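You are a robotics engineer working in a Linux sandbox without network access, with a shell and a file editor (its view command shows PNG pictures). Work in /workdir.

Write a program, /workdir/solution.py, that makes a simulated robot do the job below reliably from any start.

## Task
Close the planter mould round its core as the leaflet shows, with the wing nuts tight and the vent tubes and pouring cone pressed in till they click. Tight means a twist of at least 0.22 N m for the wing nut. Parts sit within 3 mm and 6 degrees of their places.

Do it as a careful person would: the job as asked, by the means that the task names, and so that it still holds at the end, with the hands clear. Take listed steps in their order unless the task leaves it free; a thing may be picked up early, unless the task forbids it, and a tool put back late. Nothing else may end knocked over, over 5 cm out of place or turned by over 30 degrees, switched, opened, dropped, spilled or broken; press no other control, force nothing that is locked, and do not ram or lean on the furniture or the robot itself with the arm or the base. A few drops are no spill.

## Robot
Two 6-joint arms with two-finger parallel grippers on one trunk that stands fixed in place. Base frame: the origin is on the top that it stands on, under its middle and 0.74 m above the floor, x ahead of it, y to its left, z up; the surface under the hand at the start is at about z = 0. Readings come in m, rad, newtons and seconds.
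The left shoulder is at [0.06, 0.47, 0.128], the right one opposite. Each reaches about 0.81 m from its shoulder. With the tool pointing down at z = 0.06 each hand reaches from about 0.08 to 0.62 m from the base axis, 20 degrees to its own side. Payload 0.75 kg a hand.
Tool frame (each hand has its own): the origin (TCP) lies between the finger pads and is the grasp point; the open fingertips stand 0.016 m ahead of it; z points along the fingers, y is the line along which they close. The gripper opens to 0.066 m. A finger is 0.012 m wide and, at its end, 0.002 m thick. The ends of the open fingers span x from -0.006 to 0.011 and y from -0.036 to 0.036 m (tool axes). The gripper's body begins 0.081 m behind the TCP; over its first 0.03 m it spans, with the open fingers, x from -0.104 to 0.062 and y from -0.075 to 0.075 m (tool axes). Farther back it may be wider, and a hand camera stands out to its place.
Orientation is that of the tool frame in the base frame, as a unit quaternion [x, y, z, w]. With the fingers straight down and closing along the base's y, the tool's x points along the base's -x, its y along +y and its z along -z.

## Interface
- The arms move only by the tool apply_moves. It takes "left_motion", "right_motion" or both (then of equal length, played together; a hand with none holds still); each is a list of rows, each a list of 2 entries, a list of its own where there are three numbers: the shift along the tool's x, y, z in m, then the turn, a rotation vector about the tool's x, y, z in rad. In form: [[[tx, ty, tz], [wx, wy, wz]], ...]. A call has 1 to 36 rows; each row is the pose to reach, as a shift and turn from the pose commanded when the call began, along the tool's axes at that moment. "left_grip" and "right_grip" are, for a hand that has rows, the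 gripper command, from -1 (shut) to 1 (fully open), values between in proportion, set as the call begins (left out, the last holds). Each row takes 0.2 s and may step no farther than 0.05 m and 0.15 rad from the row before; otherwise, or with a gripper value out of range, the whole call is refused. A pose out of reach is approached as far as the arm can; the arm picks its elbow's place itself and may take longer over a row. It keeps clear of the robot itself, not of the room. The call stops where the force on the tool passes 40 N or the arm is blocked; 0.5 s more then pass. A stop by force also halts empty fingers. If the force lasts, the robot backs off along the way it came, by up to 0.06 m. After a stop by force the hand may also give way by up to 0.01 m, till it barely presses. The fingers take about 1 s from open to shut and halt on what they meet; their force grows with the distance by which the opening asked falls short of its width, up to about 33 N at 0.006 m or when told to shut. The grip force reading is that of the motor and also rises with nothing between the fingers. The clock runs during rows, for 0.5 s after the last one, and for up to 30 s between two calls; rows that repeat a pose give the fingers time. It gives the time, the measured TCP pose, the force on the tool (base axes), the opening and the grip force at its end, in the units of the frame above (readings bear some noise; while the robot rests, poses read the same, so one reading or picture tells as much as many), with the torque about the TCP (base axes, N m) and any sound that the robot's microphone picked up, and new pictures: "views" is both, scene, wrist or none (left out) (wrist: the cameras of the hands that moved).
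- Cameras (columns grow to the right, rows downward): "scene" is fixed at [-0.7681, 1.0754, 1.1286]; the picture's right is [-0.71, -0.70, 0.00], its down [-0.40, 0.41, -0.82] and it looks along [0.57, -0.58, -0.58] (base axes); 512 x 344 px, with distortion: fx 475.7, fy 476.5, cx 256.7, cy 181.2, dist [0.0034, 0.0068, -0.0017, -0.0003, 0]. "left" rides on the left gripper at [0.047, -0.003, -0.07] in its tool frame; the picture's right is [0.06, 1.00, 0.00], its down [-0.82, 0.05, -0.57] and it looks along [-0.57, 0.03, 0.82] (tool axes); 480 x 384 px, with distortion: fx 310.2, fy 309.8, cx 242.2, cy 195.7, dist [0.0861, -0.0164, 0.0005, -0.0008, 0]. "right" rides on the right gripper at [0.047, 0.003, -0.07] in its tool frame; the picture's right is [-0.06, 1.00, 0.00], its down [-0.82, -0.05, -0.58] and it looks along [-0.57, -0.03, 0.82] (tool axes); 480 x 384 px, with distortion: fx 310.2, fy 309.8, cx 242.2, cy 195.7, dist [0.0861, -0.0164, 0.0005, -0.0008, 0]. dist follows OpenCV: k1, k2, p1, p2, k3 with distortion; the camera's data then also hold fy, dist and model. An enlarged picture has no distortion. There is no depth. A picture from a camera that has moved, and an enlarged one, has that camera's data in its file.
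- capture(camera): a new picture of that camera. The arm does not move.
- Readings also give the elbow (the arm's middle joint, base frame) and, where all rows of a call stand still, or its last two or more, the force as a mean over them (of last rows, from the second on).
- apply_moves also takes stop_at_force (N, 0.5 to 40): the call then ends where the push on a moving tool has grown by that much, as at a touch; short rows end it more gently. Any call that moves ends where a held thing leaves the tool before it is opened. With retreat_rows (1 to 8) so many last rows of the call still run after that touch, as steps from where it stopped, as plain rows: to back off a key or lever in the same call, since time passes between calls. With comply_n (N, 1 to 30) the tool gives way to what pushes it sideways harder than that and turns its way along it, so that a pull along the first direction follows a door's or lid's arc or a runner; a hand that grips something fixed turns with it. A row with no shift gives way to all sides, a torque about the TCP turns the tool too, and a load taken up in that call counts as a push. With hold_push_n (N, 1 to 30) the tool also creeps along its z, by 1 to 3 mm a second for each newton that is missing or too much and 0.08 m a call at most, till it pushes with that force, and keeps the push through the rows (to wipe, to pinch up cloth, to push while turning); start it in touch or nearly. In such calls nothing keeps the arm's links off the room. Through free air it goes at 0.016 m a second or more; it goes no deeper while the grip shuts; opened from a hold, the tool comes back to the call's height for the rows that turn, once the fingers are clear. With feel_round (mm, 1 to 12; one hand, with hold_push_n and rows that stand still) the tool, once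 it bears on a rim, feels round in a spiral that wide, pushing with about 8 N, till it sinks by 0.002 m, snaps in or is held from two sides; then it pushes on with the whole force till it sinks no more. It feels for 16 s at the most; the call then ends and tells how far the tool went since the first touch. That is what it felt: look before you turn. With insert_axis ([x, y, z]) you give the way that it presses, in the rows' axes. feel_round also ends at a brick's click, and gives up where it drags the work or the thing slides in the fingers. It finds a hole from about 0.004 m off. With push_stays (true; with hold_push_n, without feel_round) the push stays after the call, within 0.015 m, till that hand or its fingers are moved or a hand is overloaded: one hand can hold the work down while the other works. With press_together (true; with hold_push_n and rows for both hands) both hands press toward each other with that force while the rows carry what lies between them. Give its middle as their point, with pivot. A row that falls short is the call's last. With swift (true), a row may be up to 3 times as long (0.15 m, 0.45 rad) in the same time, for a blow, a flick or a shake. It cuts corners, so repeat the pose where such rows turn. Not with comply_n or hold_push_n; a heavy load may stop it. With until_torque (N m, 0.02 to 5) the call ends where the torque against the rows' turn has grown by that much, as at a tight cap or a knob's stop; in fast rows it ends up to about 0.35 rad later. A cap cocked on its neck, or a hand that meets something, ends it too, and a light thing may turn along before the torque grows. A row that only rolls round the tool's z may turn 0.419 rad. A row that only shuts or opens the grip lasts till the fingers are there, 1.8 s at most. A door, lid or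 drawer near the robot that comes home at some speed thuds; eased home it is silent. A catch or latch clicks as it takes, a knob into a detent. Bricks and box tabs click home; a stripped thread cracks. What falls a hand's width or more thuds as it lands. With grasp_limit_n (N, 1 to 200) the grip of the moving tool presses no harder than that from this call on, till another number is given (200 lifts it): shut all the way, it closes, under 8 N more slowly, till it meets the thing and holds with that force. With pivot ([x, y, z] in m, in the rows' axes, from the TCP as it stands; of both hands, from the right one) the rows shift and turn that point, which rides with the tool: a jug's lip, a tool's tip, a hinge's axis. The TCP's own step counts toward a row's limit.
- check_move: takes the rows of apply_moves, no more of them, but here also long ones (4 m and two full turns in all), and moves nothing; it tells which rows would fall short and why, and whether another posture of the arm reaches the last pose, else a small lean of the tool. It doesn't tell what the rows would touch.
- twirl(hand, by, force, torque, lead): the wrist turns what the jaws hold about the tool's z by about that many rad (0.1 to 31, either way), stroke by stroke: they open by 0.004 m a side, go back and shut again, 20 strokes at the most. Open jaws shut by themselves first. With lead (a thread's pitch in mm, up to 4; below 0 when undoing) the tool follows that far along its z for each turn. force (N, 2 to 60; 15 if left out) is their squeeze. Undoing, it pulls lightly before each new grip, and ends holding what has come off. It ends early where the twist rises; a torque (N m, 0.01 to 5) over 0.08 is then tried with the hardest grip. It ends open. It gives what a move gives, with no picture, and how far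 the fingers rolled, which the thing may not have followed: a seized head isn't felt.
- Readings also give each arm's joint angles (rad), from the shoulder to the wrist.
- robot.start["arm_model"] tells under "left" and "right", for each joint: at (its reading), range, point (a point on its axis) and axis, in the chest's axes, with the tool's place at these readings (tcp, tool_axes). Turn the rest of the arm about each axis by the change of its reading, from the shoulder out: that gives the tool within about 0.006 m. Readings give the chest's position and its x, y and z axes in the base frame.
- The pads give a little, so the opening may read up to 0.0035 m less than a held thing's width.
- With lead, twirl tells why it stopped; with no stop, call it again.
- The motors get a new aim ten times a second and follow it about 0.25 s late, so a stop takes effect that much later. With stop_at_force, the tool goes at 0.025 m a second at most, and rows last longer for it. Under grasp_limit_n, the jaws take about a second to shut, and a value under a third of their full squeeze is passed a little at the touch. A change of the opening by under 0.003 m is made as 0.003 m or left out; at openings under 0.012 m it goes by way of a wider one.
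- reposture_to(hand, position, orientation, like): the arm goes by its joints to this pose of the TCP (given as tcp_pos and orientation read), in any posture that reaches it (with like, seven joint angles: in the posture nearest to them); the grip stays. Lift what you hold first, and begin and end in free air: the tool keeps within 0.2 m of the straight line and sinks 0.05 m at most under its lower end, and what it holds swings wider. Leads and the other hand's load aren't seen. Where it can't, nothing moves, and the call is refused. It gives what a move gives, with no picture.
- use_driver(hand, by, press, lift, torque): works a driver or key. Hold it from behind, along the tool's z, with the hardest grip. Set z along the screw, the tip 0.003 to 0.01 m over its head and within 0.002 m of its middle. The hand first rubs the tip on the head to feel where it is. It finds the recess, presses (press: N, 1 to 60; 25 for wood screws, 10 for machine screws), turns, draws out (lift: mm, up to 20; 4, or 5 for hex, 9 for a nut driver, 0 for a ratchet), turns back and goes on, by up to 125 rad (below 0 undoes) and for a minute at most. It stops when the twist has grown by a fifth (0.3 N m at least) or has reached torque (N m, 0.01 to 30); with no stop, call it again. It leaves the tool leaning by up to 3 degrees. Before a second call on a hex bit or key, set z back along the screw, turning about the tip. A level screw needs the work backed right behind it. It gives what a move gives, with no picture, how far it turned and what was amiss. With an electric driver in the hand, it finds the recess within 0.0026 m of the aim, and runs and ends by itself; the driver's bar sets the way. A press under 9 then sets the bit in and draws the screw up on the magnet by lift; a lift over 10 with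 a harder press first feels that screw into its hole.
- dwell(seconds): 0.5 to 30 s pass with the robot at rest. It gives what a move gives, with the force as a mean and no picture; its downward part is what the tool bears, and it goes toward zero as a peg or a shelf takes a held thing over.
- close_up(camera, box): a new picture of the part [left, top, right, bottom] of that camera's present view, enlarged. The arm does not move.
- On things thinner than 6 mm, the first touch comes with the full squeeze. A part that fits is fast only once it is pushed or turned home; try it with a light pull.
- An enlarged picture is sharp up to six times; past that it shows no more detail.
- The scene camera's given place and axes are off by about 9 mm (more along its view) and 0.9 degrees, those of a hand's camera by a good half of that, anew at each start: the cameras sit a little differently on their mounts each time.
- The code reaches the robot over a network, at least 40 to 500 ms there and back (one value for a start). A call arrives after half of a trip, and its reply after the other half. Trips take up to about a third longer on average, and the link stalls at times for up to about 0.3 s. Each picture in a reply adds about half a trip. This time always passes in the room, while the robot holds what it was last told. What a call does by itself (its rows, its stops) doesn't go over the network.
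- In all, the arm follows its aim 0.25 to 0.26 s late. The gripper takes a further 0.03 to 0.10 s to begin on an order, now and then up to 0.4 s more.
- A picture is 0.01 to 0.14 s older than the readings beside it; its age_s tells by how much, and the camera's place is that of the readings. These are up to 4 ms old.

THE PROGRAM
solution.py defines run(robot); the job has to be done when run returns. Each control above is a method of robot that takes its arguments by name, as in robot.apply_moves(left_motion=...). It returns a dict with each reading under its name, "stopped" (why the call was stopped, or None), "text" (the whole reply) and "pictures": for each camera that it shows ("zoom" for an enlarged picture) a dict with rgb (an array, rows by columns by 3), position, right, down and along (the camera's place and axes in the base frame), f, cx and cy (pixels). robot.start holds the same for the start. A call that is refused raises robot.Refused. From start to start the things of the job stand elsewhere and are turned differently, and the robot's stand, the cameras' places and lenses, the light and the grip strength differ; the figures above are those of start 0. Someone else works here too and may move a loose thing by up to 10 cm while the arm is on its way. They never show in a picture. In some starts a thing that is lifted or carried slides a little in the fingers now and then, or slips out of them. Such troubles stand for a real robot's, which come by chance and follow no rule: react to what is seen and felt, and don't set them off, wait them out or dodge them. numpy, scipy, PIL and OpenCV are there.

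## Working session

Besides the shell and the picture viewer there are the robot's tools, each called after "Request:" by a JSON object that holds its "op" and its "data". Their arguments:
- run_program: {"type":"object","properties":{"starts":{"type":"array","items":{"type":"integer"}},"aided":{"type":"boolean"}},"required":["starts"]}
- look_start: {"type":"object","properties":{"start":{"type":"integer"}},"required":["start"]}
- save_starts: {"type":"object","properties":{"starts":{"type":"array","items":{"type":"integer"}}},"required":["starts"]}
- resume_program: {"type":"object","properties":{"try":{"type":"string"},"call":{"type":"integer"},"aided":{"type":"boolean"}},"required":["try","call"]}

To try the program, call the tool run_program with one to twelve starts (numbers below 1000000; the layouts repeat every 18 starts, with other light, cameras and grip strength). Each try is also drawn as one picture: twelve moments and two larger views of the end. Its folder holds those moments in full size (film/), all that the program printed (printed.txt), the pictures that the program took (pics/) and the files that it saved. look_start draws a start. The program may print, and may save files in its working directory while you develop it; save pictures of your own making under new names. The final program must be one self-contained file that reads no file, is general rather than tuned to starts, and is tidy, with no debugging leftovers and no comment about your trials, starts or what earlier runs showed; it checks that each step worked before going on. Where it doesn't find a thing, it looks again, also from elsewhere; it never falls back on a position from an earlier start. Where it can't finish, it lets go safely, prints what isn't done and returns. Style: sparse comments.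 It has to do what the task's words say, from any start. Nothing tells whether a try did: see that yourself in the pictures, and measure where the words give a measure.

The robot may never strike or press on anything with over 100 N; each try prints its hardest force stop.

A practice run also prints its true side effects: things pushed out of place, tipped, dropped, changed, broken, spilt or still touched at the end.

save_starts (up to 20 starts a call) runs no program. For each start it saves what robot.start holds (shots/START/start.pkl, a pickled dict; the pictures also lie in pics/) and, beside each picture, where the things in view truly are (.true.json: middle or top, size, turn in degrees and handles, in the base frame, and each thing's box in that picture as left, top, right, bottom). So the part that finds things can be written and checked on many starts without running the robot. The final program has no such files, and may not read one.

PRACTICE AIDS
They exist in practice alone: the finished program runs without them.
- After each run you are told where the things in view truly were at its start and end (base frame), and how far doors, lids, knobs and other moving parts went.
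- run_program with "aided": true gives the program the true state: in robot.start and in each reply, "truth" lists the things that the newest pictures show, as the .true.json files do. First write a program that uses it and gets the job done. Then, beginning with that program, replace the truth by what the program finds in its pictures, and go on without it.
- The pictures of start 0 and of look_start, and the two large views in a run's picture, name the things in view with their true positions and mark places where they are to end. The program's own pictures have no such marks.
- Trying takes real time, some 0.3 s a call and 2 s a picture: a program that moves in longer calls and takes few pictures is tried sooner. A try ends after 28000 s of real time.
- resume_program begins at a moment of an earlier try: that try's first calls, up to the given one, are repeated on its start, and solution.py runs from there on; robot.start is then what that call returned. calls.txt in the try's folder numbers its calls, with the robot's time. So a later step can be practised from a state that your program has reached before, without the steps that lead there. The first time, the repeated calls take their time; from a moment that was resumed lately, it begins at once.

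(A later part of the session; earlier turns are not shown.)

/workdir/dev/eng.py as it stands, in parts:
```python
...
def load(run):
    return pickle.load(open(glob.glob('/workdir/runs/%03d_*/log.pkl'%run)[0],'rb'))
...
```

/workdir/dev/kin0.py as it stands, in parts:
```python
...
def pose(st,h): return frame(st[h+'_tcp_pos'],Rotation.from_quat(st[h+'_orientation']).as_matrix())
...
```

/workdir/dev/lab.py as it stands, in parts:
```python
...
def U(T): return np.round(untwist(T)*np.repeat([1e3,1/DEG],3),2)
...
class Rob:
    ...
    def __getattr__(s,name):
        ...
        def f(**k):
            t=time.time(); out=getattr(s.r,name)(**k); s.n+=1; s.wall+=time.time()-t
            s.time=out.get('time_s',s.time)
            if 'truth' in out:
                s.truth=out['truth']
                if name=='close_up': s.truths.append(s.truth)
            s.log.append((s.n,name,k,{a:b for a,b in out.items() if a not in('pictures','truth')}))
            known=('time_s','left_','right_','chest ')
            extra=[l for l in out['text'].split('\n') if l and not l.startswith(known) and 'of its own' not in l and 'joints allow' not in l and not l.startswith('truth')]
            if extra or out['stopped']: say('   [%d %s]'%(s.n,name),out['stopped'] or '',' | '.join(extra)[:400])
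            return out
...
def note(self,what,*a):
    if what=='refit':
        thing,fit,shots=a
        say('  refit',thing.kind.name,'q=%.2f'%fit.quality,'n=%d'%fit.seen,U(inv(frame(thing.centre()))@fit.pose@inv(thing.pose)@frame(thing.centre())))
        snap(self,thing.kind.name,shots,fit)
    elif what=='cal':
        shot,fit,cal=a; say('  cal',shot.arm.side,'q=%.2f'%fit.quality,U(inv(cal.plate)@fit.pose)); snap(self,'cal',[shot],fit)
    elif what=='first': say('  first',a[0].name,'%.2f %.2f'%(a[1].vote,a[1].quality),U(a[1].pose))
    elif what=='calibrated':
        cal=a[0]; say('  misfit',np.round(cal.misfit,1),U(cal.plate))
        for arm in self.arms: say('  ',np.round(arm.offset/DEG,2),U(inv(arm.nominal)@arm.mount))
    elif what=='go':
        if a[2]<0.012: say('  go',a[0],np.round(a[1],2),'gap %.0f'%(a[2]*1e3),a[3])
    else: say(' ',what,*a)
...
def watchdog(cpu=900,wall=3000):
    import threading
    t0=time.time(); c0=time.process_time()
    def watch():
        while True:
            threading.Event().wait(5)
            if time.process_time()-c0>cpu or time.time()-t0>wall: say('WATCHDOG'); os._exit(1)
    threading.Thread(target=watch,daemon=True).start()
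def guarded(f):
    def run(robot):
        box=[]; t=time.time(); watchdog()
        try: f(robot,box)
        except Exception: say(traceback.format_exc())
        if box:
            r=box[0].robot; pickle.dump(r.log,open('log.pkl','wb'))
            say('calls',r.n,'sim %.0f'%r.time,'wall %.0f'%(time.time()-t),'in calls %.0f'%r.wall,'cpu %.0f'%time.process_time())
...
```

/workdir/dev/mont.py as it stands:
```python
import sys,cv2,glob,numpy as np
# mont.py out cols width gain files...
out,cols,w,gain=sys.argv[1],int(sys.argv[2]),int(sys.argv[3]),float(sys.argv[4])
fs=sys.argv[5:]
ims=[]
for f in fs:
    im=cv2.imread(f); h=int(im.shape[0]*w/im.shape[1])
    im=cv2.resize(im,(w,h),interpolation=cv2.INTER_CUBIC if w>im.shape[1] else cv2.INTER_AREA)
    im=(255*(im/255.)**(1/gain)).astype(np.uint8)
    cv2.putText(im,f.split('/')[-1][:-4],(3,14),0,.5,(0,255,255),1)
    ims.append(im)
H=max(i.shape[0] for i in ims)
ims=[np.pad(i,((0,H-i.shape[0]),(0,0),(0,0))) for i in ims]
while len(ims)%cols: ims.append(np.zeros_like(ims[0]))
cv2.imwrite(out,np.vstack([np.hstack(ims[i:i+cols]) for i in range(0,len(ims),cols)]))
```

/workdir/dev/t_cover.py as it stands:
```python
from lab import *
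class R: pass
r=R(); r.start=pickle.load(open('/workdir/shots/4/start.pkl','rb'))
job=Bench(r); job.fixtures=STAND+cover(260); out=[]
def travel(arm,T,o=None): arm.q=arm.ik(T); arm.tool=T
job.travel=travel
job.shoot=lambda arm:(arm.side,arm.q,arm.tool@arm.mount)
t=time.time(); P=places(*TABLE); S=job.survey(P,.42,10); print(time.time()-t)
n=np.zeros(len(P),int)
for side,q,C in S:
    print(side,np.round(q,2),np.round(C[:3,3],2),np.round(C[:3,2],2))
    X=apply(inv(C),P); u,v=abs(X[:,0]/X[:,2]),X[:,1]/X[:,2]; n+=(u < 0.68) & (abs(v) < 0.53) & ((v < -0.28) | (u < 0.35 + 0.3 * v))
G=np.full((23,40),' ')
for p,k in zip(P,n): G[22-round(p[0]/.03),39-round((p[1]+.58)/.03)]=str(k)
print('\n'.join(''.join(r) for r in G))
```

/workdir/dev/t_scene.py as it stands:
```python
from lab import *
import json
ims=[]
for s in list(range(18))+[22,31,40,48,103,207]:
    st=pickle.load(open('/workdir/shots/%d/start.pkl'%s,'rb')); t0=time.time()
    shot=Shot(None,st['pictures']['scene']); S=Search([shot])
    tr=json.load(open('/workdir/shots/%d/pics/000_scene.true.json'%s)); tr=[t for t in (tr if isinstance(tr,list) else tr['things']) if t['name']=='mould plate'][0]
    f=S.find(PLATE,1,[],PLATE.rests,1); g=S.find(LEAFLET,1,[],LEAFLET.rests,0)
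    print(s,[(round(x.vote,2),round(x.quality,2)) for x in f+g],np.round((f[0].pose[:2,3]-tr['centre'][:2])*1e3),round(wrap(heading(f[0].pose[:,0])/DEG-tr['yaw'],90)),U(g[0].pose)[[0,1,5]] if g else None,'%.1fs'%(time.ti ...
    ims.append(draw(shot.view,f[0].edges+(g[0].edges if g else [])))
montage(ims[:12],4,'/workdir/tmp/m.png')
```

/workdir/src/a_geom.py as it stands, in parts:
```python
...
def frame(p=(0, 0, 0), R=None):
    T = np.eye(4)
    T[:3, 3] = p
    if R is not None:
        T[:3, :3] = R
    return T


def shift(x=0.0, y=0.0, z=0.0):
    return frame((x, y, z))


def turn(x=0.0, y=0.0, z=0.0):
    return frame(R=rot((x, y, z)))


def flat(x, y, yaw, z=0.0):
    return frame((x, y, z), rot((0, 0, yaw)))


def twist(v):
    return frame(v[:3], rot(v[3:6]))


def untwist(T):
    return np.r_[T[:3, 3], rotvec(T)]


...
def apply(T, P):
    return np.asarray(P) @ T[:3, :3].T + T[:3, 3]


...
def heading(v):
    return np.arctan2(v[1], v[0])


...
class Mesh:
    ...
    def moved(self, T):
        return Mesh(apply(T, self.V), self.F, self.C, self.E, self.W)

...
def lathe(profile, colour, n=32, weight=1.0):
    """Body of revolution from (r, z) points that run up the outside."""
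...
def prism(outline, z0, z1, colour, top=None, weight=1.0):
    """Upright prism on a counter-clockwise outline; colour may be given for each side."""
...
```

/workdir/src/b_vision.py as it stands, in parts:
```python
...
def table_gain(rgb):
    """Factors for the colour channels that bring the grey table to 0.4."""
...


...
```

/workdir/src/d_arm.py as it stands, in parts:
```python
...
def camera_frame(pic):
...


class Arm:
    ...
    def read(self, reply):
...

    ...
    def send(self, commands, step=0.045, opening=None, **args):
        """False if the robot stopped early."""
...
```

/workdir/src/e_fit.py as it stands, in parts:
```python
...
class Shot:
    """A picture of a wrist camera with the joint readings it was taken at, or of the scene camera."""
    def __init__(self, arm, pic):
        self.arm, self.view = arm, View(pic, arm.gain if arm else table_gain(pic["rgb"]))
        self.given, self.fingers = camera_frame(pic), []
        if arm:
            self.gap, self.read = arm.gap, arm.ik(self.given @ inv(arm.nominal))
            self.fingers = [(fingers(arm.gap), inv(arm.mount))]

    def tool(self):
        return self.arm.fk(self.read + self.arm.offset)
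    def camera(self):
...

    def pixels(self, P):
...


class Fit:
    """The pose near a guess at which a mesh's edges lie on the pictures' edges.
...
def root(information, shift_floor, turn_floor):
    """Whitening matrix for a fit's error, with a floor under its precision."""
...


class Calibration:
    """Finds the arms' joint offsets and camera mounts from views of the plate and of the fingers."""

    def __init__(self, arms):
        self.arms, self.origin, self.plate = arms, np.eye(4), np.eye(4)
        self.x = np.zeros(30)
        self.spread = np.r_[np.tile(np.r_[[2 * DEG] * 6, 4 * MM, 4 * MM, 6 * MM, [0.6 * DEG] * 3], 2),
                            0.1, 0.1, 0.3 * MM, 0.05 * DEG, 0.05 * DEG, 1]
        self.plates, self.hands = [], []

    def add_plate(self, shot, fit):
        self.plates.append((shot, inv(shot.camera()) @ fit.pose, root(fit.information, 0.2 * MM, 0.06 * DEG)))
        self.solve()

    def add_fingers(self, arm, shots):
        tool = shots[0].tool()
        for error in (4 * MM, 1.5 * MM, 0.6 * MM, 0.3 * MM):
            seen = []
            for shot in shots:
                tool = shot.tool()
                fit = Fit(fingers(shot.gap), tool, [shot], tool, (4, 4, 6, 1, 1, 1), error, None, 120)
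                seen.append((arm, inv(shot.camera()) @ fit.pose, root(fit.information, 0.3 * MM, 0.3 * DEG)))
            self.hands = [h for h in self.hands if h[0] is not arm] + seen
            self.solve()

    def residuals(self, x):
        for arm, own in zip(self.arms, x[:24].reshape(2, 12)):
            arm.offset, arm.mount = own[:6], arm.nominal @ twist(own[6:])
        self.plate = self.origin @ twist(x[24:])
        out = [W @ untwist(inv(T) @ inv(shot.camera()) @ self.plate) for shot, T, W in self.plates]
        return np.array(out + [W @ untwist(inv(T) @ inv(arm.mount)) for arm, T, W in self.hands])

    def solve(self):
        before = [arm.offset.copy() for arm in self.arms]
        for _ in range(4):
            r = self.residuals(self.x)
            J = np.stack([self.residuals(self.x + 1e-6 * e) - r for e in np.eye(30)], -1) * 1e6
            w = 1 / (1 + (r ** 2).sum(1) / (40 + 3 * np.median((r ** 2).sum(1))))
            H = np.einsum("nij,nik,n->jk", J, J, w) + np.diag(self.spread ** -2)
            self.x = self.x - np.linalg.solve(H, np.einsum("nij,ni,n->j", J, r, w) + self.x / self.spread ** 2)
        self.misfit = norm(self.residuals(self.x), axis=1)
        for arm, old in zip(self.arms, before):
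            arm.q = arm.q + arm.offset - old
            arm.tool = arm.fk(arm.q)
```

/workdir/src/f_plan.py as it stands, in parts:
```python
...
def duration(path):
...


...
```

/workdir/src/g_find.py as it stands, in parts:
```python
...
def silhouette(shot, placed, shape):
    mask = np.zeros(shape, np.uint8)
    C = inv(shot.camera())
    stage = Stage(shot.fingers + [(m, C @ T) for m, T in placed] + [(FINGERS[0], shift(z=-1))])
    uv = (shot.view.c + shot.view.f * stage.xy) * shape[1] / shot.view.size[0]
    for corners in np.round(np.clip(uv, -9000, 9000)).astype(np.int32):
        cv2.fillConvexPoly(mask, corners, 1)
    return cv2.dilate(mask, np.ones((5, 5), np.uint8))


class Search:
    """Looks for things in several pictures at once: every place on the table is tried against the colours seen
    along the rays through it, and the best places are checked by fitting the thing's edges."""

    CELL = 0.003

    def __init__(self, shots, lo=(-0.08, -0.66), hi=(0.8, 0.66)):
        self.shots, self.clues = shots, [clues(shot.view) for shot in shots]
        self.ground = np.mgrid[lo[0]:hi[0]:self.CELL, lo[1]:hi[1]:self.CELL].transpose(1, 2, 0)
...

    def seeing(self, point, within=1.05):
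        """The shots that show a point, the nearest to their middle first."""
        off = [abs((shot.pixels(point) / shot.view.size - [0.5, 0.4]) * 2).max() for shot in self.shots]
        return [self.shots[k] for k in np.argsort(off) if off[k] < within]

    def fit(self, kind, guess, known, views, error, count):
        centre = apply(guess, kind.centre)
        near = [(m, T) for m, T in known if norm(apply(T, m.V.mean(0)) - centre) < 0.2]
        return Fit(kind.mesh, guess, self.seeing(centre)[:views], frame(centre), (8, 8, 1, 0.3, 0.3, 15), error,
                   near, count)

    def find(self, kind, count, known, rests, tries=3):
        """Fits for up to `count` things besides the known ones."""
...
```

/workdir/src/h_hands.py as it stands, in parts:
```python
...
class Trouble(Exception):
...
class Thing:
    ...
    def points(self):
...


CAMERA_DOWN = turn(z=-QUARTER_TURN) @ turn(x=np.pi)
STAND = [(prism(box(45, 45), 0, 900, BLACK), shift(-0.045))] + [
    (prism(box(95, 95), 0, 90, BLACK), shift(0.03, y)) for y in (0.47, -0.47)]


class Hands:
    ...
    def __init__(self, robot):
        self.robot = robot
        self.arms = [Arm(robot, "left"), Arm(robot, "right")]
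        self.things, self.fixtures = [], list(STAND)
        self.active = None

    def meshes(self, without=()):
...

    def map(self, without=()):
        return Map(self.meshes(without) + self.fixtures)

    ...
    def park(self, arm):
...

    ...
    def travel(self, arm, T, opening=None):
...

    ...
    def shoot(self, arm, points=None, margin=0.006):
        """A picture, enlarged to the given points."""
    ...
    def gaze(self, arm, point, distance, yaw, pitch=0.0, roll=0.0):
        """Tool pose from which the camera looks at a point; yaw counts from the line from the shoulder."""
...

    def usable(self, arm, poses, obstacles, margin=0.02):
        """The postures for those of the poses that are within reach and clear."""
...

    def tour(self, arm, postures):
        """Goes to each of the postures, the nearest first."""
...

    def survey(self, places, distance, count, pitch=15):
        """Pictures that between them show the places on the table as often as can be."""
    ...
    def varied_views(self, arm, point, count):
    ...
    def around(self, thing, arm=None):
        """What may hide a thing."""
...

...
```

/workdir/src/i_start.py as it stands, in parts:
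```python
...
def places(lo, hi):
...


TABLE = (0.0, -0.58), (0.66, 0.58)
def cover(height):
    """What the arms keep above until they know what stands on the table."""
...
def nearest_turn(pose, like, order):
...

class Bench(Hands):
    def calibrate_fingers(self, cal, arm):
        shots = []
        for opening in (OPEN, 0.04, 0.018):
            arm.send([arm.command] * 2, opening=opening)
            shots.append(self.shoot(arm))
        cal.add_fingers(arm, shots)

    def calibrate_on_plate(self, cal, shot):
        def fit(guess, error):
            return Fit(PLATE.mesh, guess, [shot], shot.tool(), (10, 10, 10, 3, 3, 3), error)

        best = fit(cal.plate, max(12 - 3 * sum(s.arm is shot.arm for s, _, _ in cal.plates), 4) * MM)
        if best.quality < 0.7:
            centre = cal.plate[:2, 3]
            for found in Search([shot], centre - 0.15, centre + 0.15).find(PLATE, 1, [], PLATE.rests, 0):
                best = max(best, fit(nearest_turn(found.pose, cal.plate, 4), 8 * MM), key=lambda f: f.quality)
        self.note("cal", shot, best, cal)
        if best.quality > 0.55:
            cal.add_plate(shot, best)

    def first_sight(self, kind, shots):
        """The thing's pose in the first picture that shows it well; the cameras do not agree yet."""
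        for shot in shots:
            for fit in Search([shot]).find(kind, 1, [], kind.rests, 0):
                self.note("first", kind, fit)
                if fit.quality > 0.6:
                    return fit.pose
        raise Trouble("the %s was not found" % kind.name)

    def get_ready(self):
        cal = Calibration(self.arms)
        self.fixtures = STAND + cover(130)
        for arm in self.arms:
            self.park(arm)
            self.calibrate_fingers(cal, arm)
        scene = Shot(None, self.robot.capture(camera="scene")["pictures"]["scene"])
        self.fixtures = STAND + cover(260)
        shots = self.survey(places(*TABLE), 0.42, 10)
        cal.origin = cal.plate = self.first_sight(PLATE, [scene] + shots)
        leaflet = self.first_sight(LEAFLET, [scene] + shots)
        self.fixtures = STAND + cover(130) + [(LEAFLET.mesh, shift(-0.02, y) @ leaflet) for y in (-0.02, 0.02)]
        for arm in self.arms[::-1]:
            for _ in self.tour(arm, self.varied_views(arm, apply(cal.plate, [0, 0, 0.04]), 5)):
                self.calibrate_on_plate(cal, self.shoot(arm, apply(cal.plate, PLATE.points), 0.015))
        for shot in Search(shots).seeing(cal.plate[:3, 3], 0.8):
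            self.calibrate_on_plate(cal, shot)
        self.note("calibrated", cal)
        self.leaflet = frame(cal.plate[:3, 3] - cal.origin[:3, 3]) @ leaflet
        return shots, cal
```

View /workdir/tmp/m.png

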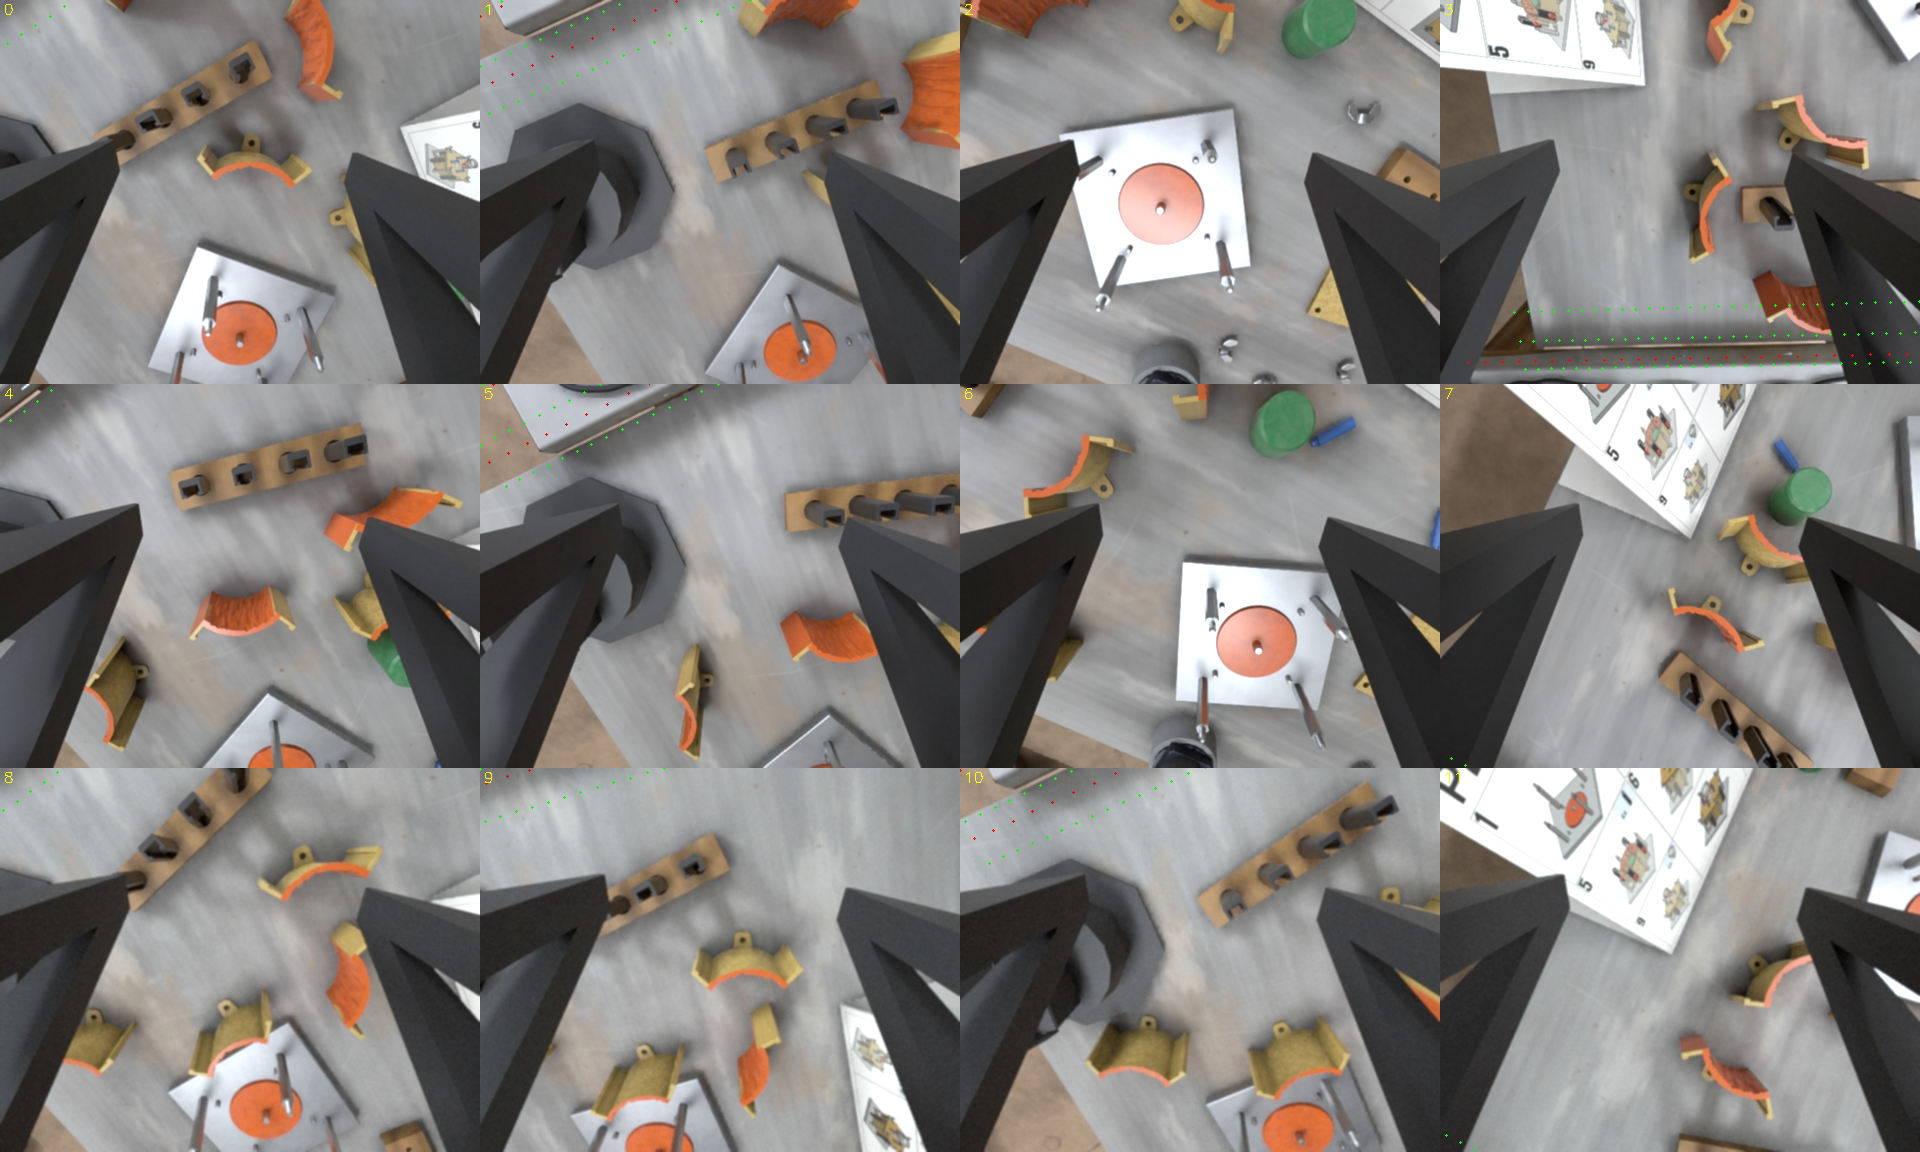

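```bash
cd /workdir; cat runs/037_start9/pics/005_zoom.json; python3 - <<'E'
p='src/e_fit.py'; s=open(p).read()
i=s.index('class Calibration')
s=s[:i]+'''class Calibration:
    """Finds the arms' joint offsets and camera mounts from views of the fingers and of things on the table."""

    SPREAD = np.tile(np.r_[[2 * DEG] * 6, 4 * MM, 4 * MM, 8 * MM, [0.6 * DEG] * 3], 2)

    def __init__(self, arms):
        self.arms, self.x, self.sightings = arms, np.zeros(24), {}

    def add(self, shot, thing, fit):
        floor = (0.2 * MM, 0.06 * DEG) if thing else (0.3 * MM, 0.3 * DEG)
        self.sightings[shot, thing] = inv(fit.pose) @ shot.camera(), root(fit.information, *floor)

    def add_fingers(self, shots, errors):
        for error in errors:
            for shot in shots:
                tool = shot.tool()
                self.add(shot, None, Fit(fingers(shot.gap), tool, [shot], tool, (4, 4, 8, 1, 1, 1), error, None, 120))
            self.solve()

    def residuals(self, x, origins):
        for arm, own in zip(self.arms, x[:24].reshape(2, 12)):
            arm.offset, arm.mount = own[:6], arm.nominal @ twist(own[6:])
        for (thing, origin), own in zip(origins.items(), x[24:].reshape(-1, 3)):
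            thing.pose = origin @ flat(*own)
        cameras = {shot: inv(shot.camera()) for shot in {shot for shot, _ in self.sightings}}
        return np.array([W @ untwist(T @ (cameras[shot] @ thing.pose if thing else inv(shot.arm.mount)))
                         for (shot, thing), (T, W) in self.sightings.items()])

    def solve(self):
        before = [arm.offset.copy() for arm in self.arms]
        origins = {t: flat(*t.pose[:2, 3], heading(t.pose[:, 0])) for _, t in self.sightings if t}
        x = np.r_[self.x, np.zeros(3 * len(origins))]
        spread = np.r_[self.SPREAD, [0.1, 0.1, 0.5] * len(origins)]
        for _ in range(4):
            r = self.residuals(x, origins)
            J = np.stack([self.residuals(x + 1e-6 * e, origins) - r for e in np.eye(len(x))], -1) * 1e6
            w = 1 / (1 + (r ** 2).sum(1) / (20 + 3 * np.median((r ** 2).sum(1))))
            H = np.einsum("nij,nik,n->jk", J, J, w) + np.diag(spread ** -2)
            x = x - np.linalg.solve(H, np.einsum("nij,ni,n->j", J, r, w) + x / spread ** 2)
        self.x, self.misfit = x[:24], norm(self.residuals(x, origins), axis=1)
        for arm, old in zip(self.arms, before):
            arm.q = arm.q + arm.offset - old
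            arm.tool = arm.fk(arm.q)
'''
s=s.replace('''            self.fingers = [(fingers(arm.gap), inv(arm.mount))]

''','''
    def fingers(self):
        return [(fingers(self.gap), inv(self.arm.mount))] if self.arm else []

''').replace("self.given, self.fingers = camera_frame(pic), []","self.given = camera_frame(pic)").replace("shot.fingers + ","shot.fingers() + ")
open(p,'w').write(s)
p='src/g_find.py'; s=open(p).read()
s=s.replace("shot.fingers + ","shot.fingers() + ")
open(p,'w').write(s)
p='src/h_hands.py'; s=open(p).read()
s=s.replace('''STAND = [(prism(box(45, 45), 0, 900, BLACK), shift(-0.045))] + [
    (prism(box(95, 95), 0, 90, BLACK), shift(0.03, y)) for y in (0.47, -0.47)]
''','''FOOT = (lathe([(112, 0), (112, 20), (0, 20)], BLACK, 8).moved(turn(z=np.pi / 8))
        + lathe([(75, 20), (75, 110), (0, 110)], BLACK, 12))
STAND = [(lathe([(50, 0), (50, 900), (0, 900)], BLACK, 12), shift(-0.01)),
         (FOOT, shift(0.06, 0.47)), (FOOT, shift(0.06, -0.47))]
BEYOND = [(prism(box(600, 100), 0, z, ANY), shift(0.3, y)) for y, z in ((0.75, 80), (0.83, 380), (-0.88, 380))]
''').replace("Map(self.meshes(without) + self.fixtures)","Map(self.meshes(without) + STAND + BEYOND + self.fixtures)").replace("self.things, self.fixtures = [], list(STAND)","self.things, self.fixtures = [], []")
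open(p,'w').write(s)
p='src/i_start.py'; s=open(p).read()
i=s.index('class Bench')
s=s[:i]+'''class Bench(Hands):
    def calibrate_fingers(self, cal, arm):
        poses = [self.gaze(arm, np.array([0.3, arm.shoulder[1] / 2, 0]), 0.42, yaw * DEG, 15 * DEG)
                 for yaw in range(0, 360, 30)]
        q = self.usable(arm, poses, self.map())
        self.travel(arm, arm.fk(min(q, key=lambda p: duration([arm.q, p]))), OPEN)
        arm.gain = table_gain(self.robot.capture(camera=arm.side)["pictures"][arm.side]["rgb"])
        shots = [self.shoot(arm)]
        for opening in (0.04, 0.018):
            arm.send([arm.command] * 2, opening=opening)
            shots.append(self.shoot(arm))
        cal.add_fingers(shots, (4 * MM, 1.5 * MM, 0.6 * MM, 0.3 * MM))
        return shots

    def landmark(self, thing, shot, guess, error):
        spread = np.array([1, 1, 1, 0.25, 0.25, 0.25]) * error / MM
        return Fit(thing.kind.mesh, guess, [shot], frame(thing.centre()), spread, error, self.around(thing))

    def calibrate_on_plate(self, cal, shot):
        plate, centre = self.plate, self.plate.pose[:2, 3]
        guesses = [plate.pose]
        if sum(s.arm is shot.arm for s, t in cal.sightings if t) < 3:
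            found = Search([shot], centre - 0.15, centre + 0.15).find(PLATE, 1, [], PLATE.rests, 0)
            guesses += [nearest_turn(f.pose, plate.pose, 4) for f in found]
        fit = max((self.landmark(plate, shot, guess, 12 * MM) for guess in guesses), key=lambda f: f.quality)
        fit = self.landmark(plate, shot, fit.pose, 6 * MM)
        self.note("cal", shot, fit, cal)
        if fit.quality > 0.6:
            cal.add(shot, plate, fit)
            cal.solve()

    def calibrate_on_all(self, cal, shots, error):
        for thing in self.things:
            for shot in seeing(shots, thing.centre(), 0.9):
                fit = self.landmark(thing, shot, thing.pose, error)
                cal.sightings.pop((shot, thing), None)
                if fit.quality > 0.6 and fit.seen > 60:
                    cal.add(shot, thing, fit)
        cal.solve()
        self.note("calibrated", cal)

    def first_sight(self, kind, shots):
        """The thing's pose in the first picture that shows it well; the cameras do not agree yet."""
        for shot in shots:
            for fit in Search([shot]).find(kind, 1, [], kind.rests, 0):
                self.note("first", kind, fit)
                if fit.quality > 0.6:
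                    return fit.pose
        raise Trouble("the %s was not found" % kind.name)

    def get_ready(self):
        cal = Calibration(self.arms)
        self.fixtures = cover(130)
        for arm in self.arms:
            self.park(arm)
        scene = Shot(None, self.robot.capture(camera="scene")["pictures"]["scene"])
        self.fixtures = cover(260)
        hands = [shot for arm in self.arms[::-1] for shot in self.calibrate_fingers(cal, arm)]
        shots = self.survey(places(*TABLE), 0.42, 10)
        plate, leaflet = (self.first_sight(kind, [scene] + shots) for kind in (PLATE, LEAFLET))
        self.plate = Thing(PLATE, plate)
        self.things = [self.plate]
        self.fixtures = cover(130) + [(LEAFLET.mesh, shift(-0.02, y) @ leaflet) for y in (-0.02, 0.02)]
        close = []
        for arm in self.arms[::-1]:
            for _ in self.tour(arm, self.varied_views(arm, apply(self.plate.pose, [0, 0, 0.04]), 5)):
                close.append(self.shoot(arm, self.plate.points(), 0.015))
                self.calibrate_on_plate(cal, close[-1])
        cal.add_fingers(hands, [0.6 * MM])
        self.calibrate_on_all(cal, shots + close, 6 * MM)
        return shots, close, cal, frame(self.plate.pose[:3, 3] - plate[:3, 3]) @ leaflet
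'''
open(p,'w').write(s)
p='src/g_find.py'; s=open(p).read()
i=s.index('    def seeing'); j=s.index('    def fit(')
s=s[:i]+s[j:]
s=s.replace("self.seeing(","seeing(self.shots, ")
s=s.replace('''class Search:''','''def seeing(shots, point, within=1.05):
    """The shots that show a point, the nearest to their middle first."""
    off = [abs((shot.pixels(point) / shot.view.size - [0.5, 0.45]) * 2).max() for shot in shots]
    return [shots[k] for k in np.argsort(off) if off[k] < within]


class Search:''')
open(p,'w').write(s)
p='/workdir/dev/lab.py'; s=open(p).read()
s=s.replace("U(inv(cal.plate)@fit.pose)","U(inv(self.plate.pose)@fit.pose)").replace("U(cal.plate))","U(self.plate.pose))")
s+='''
import json
class Replay:
    """gives back a run's replies in order, whatever is asked"""
    class Refused(Exception): pass
    def __init__(s,folder):
        s.folder=folder; s.log=pickle.load(open(folder+'/log.pkl','rb')); s.start=pickle.load(open(folder+'/start.pkl','rb')); s.k=0
    def __getattr__(s,name):
        def f(**k):
            n,nm,args,out=s.log[s.k]; s.k+=1; assert nm==name,(n,nm,name)
            out=dict(out,pictures={})
            for p in glob.glob('%s/pics/%03d_*.png'%(s.folder,n)):
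                cam=p[:-4].split('_')[-1]; out['pictures'][cam]=dict(out['cams'][cam],rgb=cv2.imread(p)[:,:,::-1].copy())
            return out
        return f
'''
s=s.replace("s.log.append((s.n,name,k,{a:b for a,b in out.items() if a not in('pictures','truth')}))","s.log.append((s.n,name,k,dict({a:b for a,b in out.items() if a!='pictures' and (a!='truth' or name=='close_up')},cams={c:{a:b for a,b in p.items() if a!='rgb'} for c,p in out.get('pictures',{}).items()})))")
s=s.replace("box=[]; t=time.time(); watchdog()","box=[]; t=time.time(); watchdog(); pickle.dump(robot.start,open('start.pkl','wb'))")
open(p,'w').write(s)
E
cat > solution.py <<'E'
import sys; sys.path.insert(0,'/workdir/dev')
from ex import *
@guarded
def run(robot,box):
    job=Bench(Rob(robot)); box.append(job)
    out=job.get_ready()
    pickle.dump((job,out,job.robot.truths),open('data.pkl','wb'))
E
cd dev; timeout 100 python3 t_cover.py | head -3
```

```text
{"position": [0.2431, 0.5134, 0.3338], "right": [-0.3015, 0.9534, -0.0127], "down": [0.6243, 0.2074, 0.7532], "along": [0.7207, 0.2192, -0.6577], "f": 318.8, "cx": 241.5, "cy": 195.6, "age_s": 0.138}0.2342841625213623
left [-1.31 -0.59  1.82 -0.37  1.86 -1.74] [0.02 0.28 0.41] [ 0.24  0.1  -0.97]
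left [-1.19  0.25  1.   -0.5   1.53 -2.17] [ 0.15 -0.01  0.42] [ 0. -0. -1.]
```

Request:
{"op": "run_program", "data": {"starts": [9,12], "aided": true}}

```text
start 9: the program ran to its end; ended at 142 s after 65 calls; force stops 0; side effects: none; picture: runs/038_start9/film.png
truly, at the start (base frame, m): mould plate middle [0.239, 0.093, 0.063], turned -175.0 degrees; mould core middle [0.488, -0.07, 0.035], turned 117.0 degrees; mould quarter middle [0.269, 0.251, 0.045], turned 97.0 degrees; flange clip middle [0.262, 0.46, 0.047], turned 102.0 degrees; mould quarter middle [0.093, 0.329, 0.045], turned 61.0 degrees; flange clip middle [0.312, 0.471, 0.047], turned 102.0 degrees; mould quarter middle [0.432, 0.239, 0.045], turned -27.0 degrees; flange clip middle [0.363, 0.482, 0.047], turned 102.0 degrees; mould quarter middle [0.442, 0.378, 0.045], turned 78.0 degrees; flange clip middle [0.414, 0.493, 0.047], turned 102.0 degrees; mould lid middle [0.173, -0.121, 0.015], turned -87.0 degrees; wing nut middle [0.27, -0.307, 0.009], turned 169.0 degrees; vent tube middle [0.376, -0.448, 0.007], turned 141.0 degrees; wing nut middle [0.487, -0.423, 0.009], turned -142.0 degrees; vent tube middle [0.462, -0.195, 0.007], turned 94.0 degrees; wing nut middle [0.199, -0.343, 0.009], turned -51.0 degrees
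truly, at the end (base frame, m): mould plate middle [0.239, 0.093, 0.063], turned -175.0 degrees; mould core middle [0.488, -0.07, 0.035], turned 117.0 degrees; mould quarter middle [0.269, 0.251, 0.045], turned 97.0 degrees; flange clip middle [0.262, 0.46, 0.047], turned 102.0 degrees; mould quarter middle [0.093, 0.329, 0.045], turned 61.0 degrees; flange clip middle [0.312, 0.471, 0.047], turned 102.0 degrees; mould quarter middle [0.432, 0.239, 0.045], turned -27.0 degrees; flange clip middle [0.363, 0.482, 0.047], turned 102.0 degrees; mould quarter middle [0.442, 0.378, 0.045], turned 78.0 degrees; flange clip middle [0.414, 0.493, 0.047], turned 102.0 degrees; mould lid middle [0.173, -0.121, 0.015], turned -87.0 degrees; wing nut middle [0.27, -0.307, 0.009], turned 169.0 degrees; vent tube middle [0.376, -0.448, 0.007], turned 141.0 degrees; wing nut middle [0.487, -0.423, 0.009], turned -142.0 degrees; vent tube middle [0.462, -0.195, 0.007], turned 94.0 degrees; wing nut middle [0.199, -0.343, 0.009], turned -51.0 degrees

start 12: the program ran to its end; ended at 122 s after 65 calls; force stops 0; side effects: none; picture: runs/038_start12/film.png
truly, at the start (base frame, m): mould plate middle [0.237, 0.136, 0.063], turned -52.0 degrees; mould core middle [0.5, 0.088, 0.035], turned 88.0 degrees; mould quarter middle [0.368, 0.572, 0.045], turned 74.0 degrees; flange clip middle [0.252, 0.443, 0.047], turned 90.0 degrees; mould quarter middle [0.375, 0.355, 0.045], turned 55.0 degrees; flange clip middle [0.304, 0.443, 0.047], turned 90.0 degrees; mould quarter middle [0.447, 0.217, 0.045], turned 163.0 degrees; flange clip middle [0.356, 0.443, 0.047], turned 90.0 degrees; mould quarter middle [0.492, 0.428, 0.045], turned -15.0 degrees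; flange clip middle [0.408, 0.443, 0.047], turned 90.0 degrees; mould lid middle [0.281, -0.194, 0.015], turned -80.0 degrees; wing nut middle [0.054, -0.146, 0.009], turned -72.0 degrees; vent tube middle [0.486, -0.196, 0.007], turned -27.0 degrees; wing nut middle [0.132, -0.245, 0.009], turned 26.0 degrees; vent tube middle [0.349, -0.448, 0.007], turned 71.0 degrees; wing nut middle [0.459, -0.024, 0.009], turned 119.0 degrees
truly, at the end (base frame, m): mould plate middle [0.237, 0.136, 0.063], turned -52.0 degrees; mould core middle [0.5, 0.088, 0.035], turned 88.0 degrees; mould quarter middle [0.368, 0.572, 0.045], turned 74.0 degrees; flange clip middle [0.252, 0.443, 0.047], turned 90.0 degrees; mould quarter middle [0.375, 0.355, 0.045], turned 55.0 degrees; flange clip middle [0.304, 0.443, 0.047], turned 90.0 degrees; mould quarter middle [0.447, 0.217, 0.045], turned 163.0 degrees; flange clip middle [0.356, 0.443, 0.047], turned 90.0 degrees; mould quarter middle [0.492, 0.428, 0.045], turned -15.0 degrees; flange clip middle [0.408, 0.443, 0.047], turned 90.0 degrees; mould lid middle [0.281, -0.194, 0.015], turned -80.0 degrees; wing nut middle [0.054, -0.146, 0.009], turned -72.0 degrees; vent tube middle [0.486, -0.196, 0.007], turned -27.0 degrees; wing nut middle [0.132, -0.245, 0.009], turned 26.0 degrees; vent tube middle [0.349, -0.448, 0.007], turned 71.0 degrees; wing nut middle [0.459, -0.024, 0.009], turned 119.0 degrees
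```

```bash
cd /workdir; for s in 9 12; do cut -c1-220 runs/038_start$s/o.txt; done; python3 dev/mont.py tmp/m.png 4 480 1 runs/038_start9/d_00[0-3]*.png
```

```text
   [5 capture]  taken
   [7 capture]  taken
   [15 capture]  taken
  first plate 0.97 0.82 [247.72  82.54  -0.03  -0.     0.01   4.49]
  first leaflet 0.32 0.87 [567.38  45.21   1.54  -0.13   0.17   0.24]
  cal right q=0.81 [-10.63  13.79 -25.54  -2.11  -0.33  -4.2 ]
  cal right q=0.81 [ 6.16 10.1   4.9   2.3   0.61  1.07]
  cal right q=0.79 [24.23  4.59  7.83  2.19 -1.86  0.36]
  cal right q=0.81 [-16.36  -2.93  -2.77  -0.13  -1.25   0.17]
  cal right q=0.78 [-0.26  0.68 -4.24  1.26 -1.46  0.07]
  cal left q=0.81 [ 22.85 -14.95 -12.69   1.34  -3.32  -3.2 ]
  cal left q=0.78 [17.35  9.53  8.77  0.88 -0.11  2.48]
  cal left q=0.80 [-4.29  1.51  2.1  -0.04  0.81  0.74]
  cal left q=0.77 [ 3.05 -0.78 -0.76 -0.57 -0.65  0.27]
  cal left q=0.81 [-1.84 -0.41 -0.33 -0.29 -0.43  0.27]
  misfit [ 5.4  8.7  3.7  2.8  5.   5.5 12.2  3.2  8.5 10.3  3.   3.9  3.4 22.1  3.8 10.2  4.5] [241.06  91.73   0.     0.     0.     5.32]
   [ 1.9  -1.01  0.65 -3.43  0.48  0.44] [-0.28  3.1   9.13 -0.02 -0.06  0.54]
   [-1.73 -3.3   3.06  3.19  0.15 -6.2 ] [-0.44 -5.02 12.34  0.22 -0.   -0.38]
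calls 65 sim 141 wall 83 in calls 74 cpu 11
   [5 capture]  taken
   [7 capture]  taken
   [15 capture]  taken
  first plate 0.97 0.84 [240.83 133.69  -0.01   0.05  -0.01  39.42]
  first leaflet 0.32 0.87 [563.67  85.56   1.45   0.06   0.21   1.66]
  cal right q=0.82 [  2.31 -18.8   -6.57  -4.98  -0.86   1.44]
  cal right q=0.86 [-0.24 -1.46  0.75 -0.03  0.05  0.09]
  cal right q=0.82 [-0.21 -3.24 -0.29 -0.43  0.49 -0.09]
  cal right q=0.83 [ 0.25 -0.47 -0.23  0.28 -0.09 -0.03]
  cal right q=0.85 [-0.6  -0.15  0.38  0.24  0.11  0.07]
  cal left q=0.81 [ 4.88  2.69 -8.49  2.23 -1.22 -2.87]
  cal left q=0.80 [ 0.56 -0.37  3.61 -0.19  0.52 -0.04]
  cal left q=0.81 [ 2.58 -0.76  0.96  0.13 -0.18 -0.11]
  cal left q=0.82 [ 0.21  0.57 -0.86  0.31 -0.37  0.04]
  cal left q=0.85 [-0.26  0.51 -0.54 -0.02 -0.34 -0.04]
  misfit [0.8 0.6 0.6 0.9 0.7 0.6 1.  2.9 2.1 0.5 1.2 2.8 2.2 1.4 2.7 2.3 1.6 2.7] [246.65 134.1    0.     0.     0.    38.22]
   [ 0.49  0.15 -0.59 -0.98 -1.65 -0.58] [ 3.42 -3.75  5.15 -0.2  -0.34 -0.06]
   [-1.27 -0.36  0.37  3.07 -1.33  2.34] [ 1.45 -7.65 20.17  0.33 -0.01  0.41]
calls 65 sim 122 wall 77 in calls 66 cpu 11
```

View /workdir/tmp/m.png

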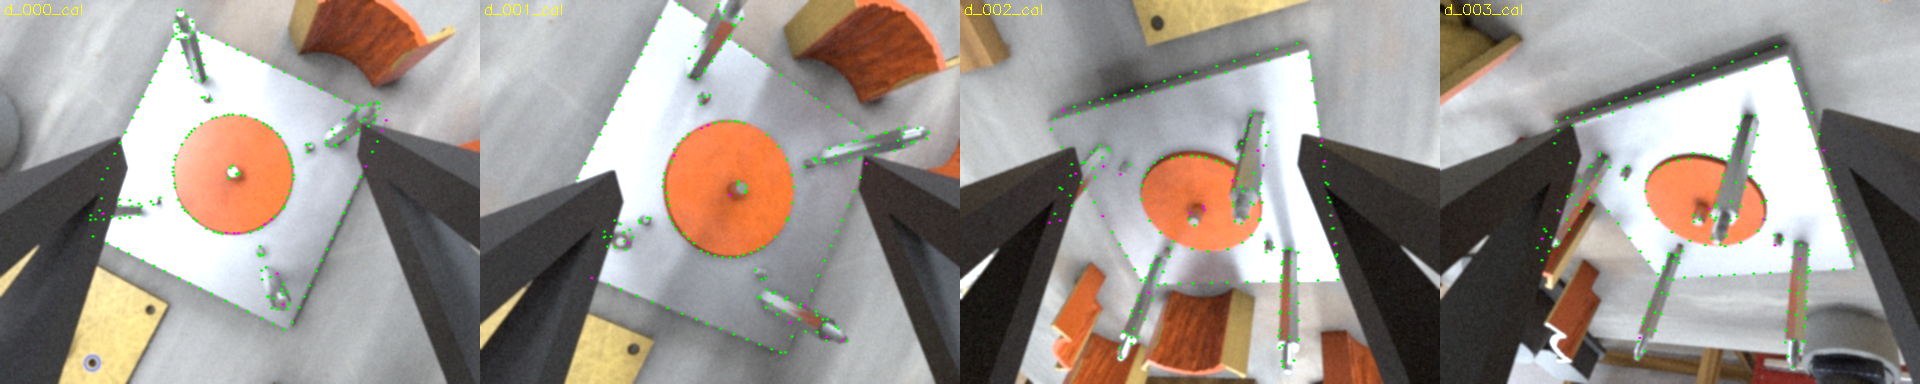

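```bash
cd /workdir/dev; cat > t_rep.py <<'E'
from lab import *
import lab
os.chdir('/workdir/tmp'); os.system('rm -f d_*.png o.txt')
r=Replay('/workdir/runs/'+sys.argv[1])
for n,nm,k,o in r.log:
    if nm=='close_up':
        side=k['camera']; z=o['cams']['zoom']; print(n,side,k['box'],z['f'],z['cx'],z['cy'],z['age_s'],z['position'],[x for x in o if x not in('cams','truth')][:3])
    elif nm=='apply_moves':
        side='left' if 'left_motion' in k else 'right'; print(n,side,len(k[side+'_motion']),o['time_s'],o[side+'_tcp_pos'],o[side+'_finger_gap'])
E
timeout 100 python3 t_rep.py 038_start9 | sed -n '1,18p;38,70p'
```

```text
2 left 12 4.5 [0.3043, 0.532, 0.2778] 0.0661
4 right 5 7.8 [0.3037, -0.5324, 0.2762] 0.0661
6 right 19 13.2 [0.3224, -0.3212, 0.3237] 0.0661
8 right [0, 0, 480, 384] 318.8 241.5 195.6 0.11 [ 0.3291 -0.3409  0.4064] ['stopped', 'text', '1.03 times; it has an f, cx and cy of its own']
9 right 2 16.2 [0.3232, -0.3211, 0.3247] 0.0399
10 right [0, 0, 480, 384] 318.8 241.5 195.6 0.109 [ 0.3287 -0.3404  0.407 ] ['stopped', 'text', '1.03 times; it has an f, cx and cy of its own']
11 right 2 18.4 [0.3233, -0.321, 0.3248] 0.0178
12 right [0, 0, 480, 384] 318.8 241.5 195.6 0.111 [ 0.3288 -0.3403  0.4071] ['stopped', 'text', '1.03 times; it has an f, cx and cy of its own']
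13 right 19 24.2 [0.3044, -0.5317, 0.2778] 0.0178
14 left 19 29.0 [0.3226, 0.3211, 0.3229] 0.0661
16 left [0, 0, 480, 384] 318.8 241.5 195.6 0.11 [0.3277 0.3404 0.4051] ['stopped', 'text', '1.03 times; it has an f, cx and cy of its own']
17 left 2 31.9 [0.3231, 0.3208, 0.3236] 0.0399
18 left [0, 0, 480, 384] 318.8 241.5 195.6 0.136 [0.3277 0.3397 0.4055] ['stopped', 'text', '1.03 times; it has an f, cx and cy of its own']
19 left 2 34.2 [0.3231, 0.3206, 0.3238] 0.0178
20 left [0, 0, 480, 384] 318.8 241.5 195.6 0.118 [0.3277 0.3396 0.4056] ['stopped', 'text', '1.03 times; it has an f, cx and cy of its own']
21 left 5 37.6 [0.4566, 0.4082, 0.3353] 0.0658
22 left [0, 0, 480, 384] 318.8 241.5 195.6 0.118 [0.4637 0.4268 0.417 ] ['stopped', 'text', '1.03 times; it has an f, cx and cy of its own']
23 left 9 41.0 [0.4514, 0.1677, 0.3464] 0.0658
43 right 7 86.3 [0.2506, 0.0787, 0.2509] 0.0655
44 right [33, 26, 453, 361] 363.2 238.7 194.5 0.137 [0.2518 0.0785 0.3348] ['stopped', 'text', '1.17 times; it has an f, cx and cy of its own']
45 right 5 89.6 [0.1873, 0.0497, 0.2175] 0.0655
46 right [23, 0, 430, 326] 373.6 256.9 229.1 0.136 [0.1616 0.0382 0.2967] ['stopped', 'text', '1.20 times; it has an f, cx and cy of its own']
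47 right 20 95.6 [0.1752, -0.021, 0.1819] 0.0655
48 right [32, 8, 480, 366] 340.9 225.8 200.9 0.112 [ 0.1409 -0.0682  0.2433] ['stopped', 'text', '1.10 times; it has an f, cx and cy of its own']
49 right 13 100.5 [0.3884, 0.0049, 0.1734] 0.0655
50 right [26, 42, 430, 365] 376.3 255.3 183.2 0.13 [ 0.4314 -0.0319  0.2375] ['stopped', 'text', '1.21 times; it has an f, cx and cy of its own']
51 right 9 104.1 [0.2884, 0.0231, 0.2304] 0.0655
52 right [20, 64, 406, 373] 393.4 273.7 164.7 0.126 [ 0.2986 -0.0058  0.3098] ['stopped', 'text', '1.27 times; it has an f, cx and cy of its own']
53 right 27 111.5 [0.4166, -0.4029, 0.2706] 0.0655
54 right 10 114.4 [0.3097, -0.5468, 0.2748] 0.0655
55 left 13 118.0 [0.1982, 0.2512, 0.1865] 0.0658
56 left [25, 0, 480, 364] 335.5 229.5 205.8 0.114 [0.1886 0.3075 0.2483] ['stopped', 'text', '1.08 times; it has an f, cx and cy of its own']
57 left 18 123.8 [0.2171, 0.0789, 0.2376] 0.0658
58 left [77, 39, 428, 320] 430.4 226.2 213.5 0.123 [0.2107 0.0793 0.3221] ['stopped', 'text', '1.39 times; it has an f, cx and cy of its own']
59 left 5 126.9 [0.3008, 0.0378, 0.2158] 0.0658
60 left [41, 8, 469, 350] 356.2 226.2 210.0 0.139 [0.3249 0.0108 0.2913] ['stopped', 'text', '1.15 times; it has an f, cx and cy of its own']
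61 left 22 133.4 [0.2072, 0.0254, 0.2298] 0.0658
62 left 14 137.2 [0.1255, 0.0579, 0.2202] 0.0658
63 left [0, 0, 441, 353] 345.7 261.5 212.0 0.129 [0.0845 0.0454 0.2934] ['stopped', 'text', '1.11 times; it has an f, cx and cy of its own']
64 left 9 140.8 [0.2998, 0.0431, 0.2117] 0.0658
65 left [27, 0, 453, 340] 358.4 241.9 219.9 0.142 [0.3279 0.0175 0.2872] ['stopped', 'text', '1.16 times; it has an f, cx and cy of its own']
```

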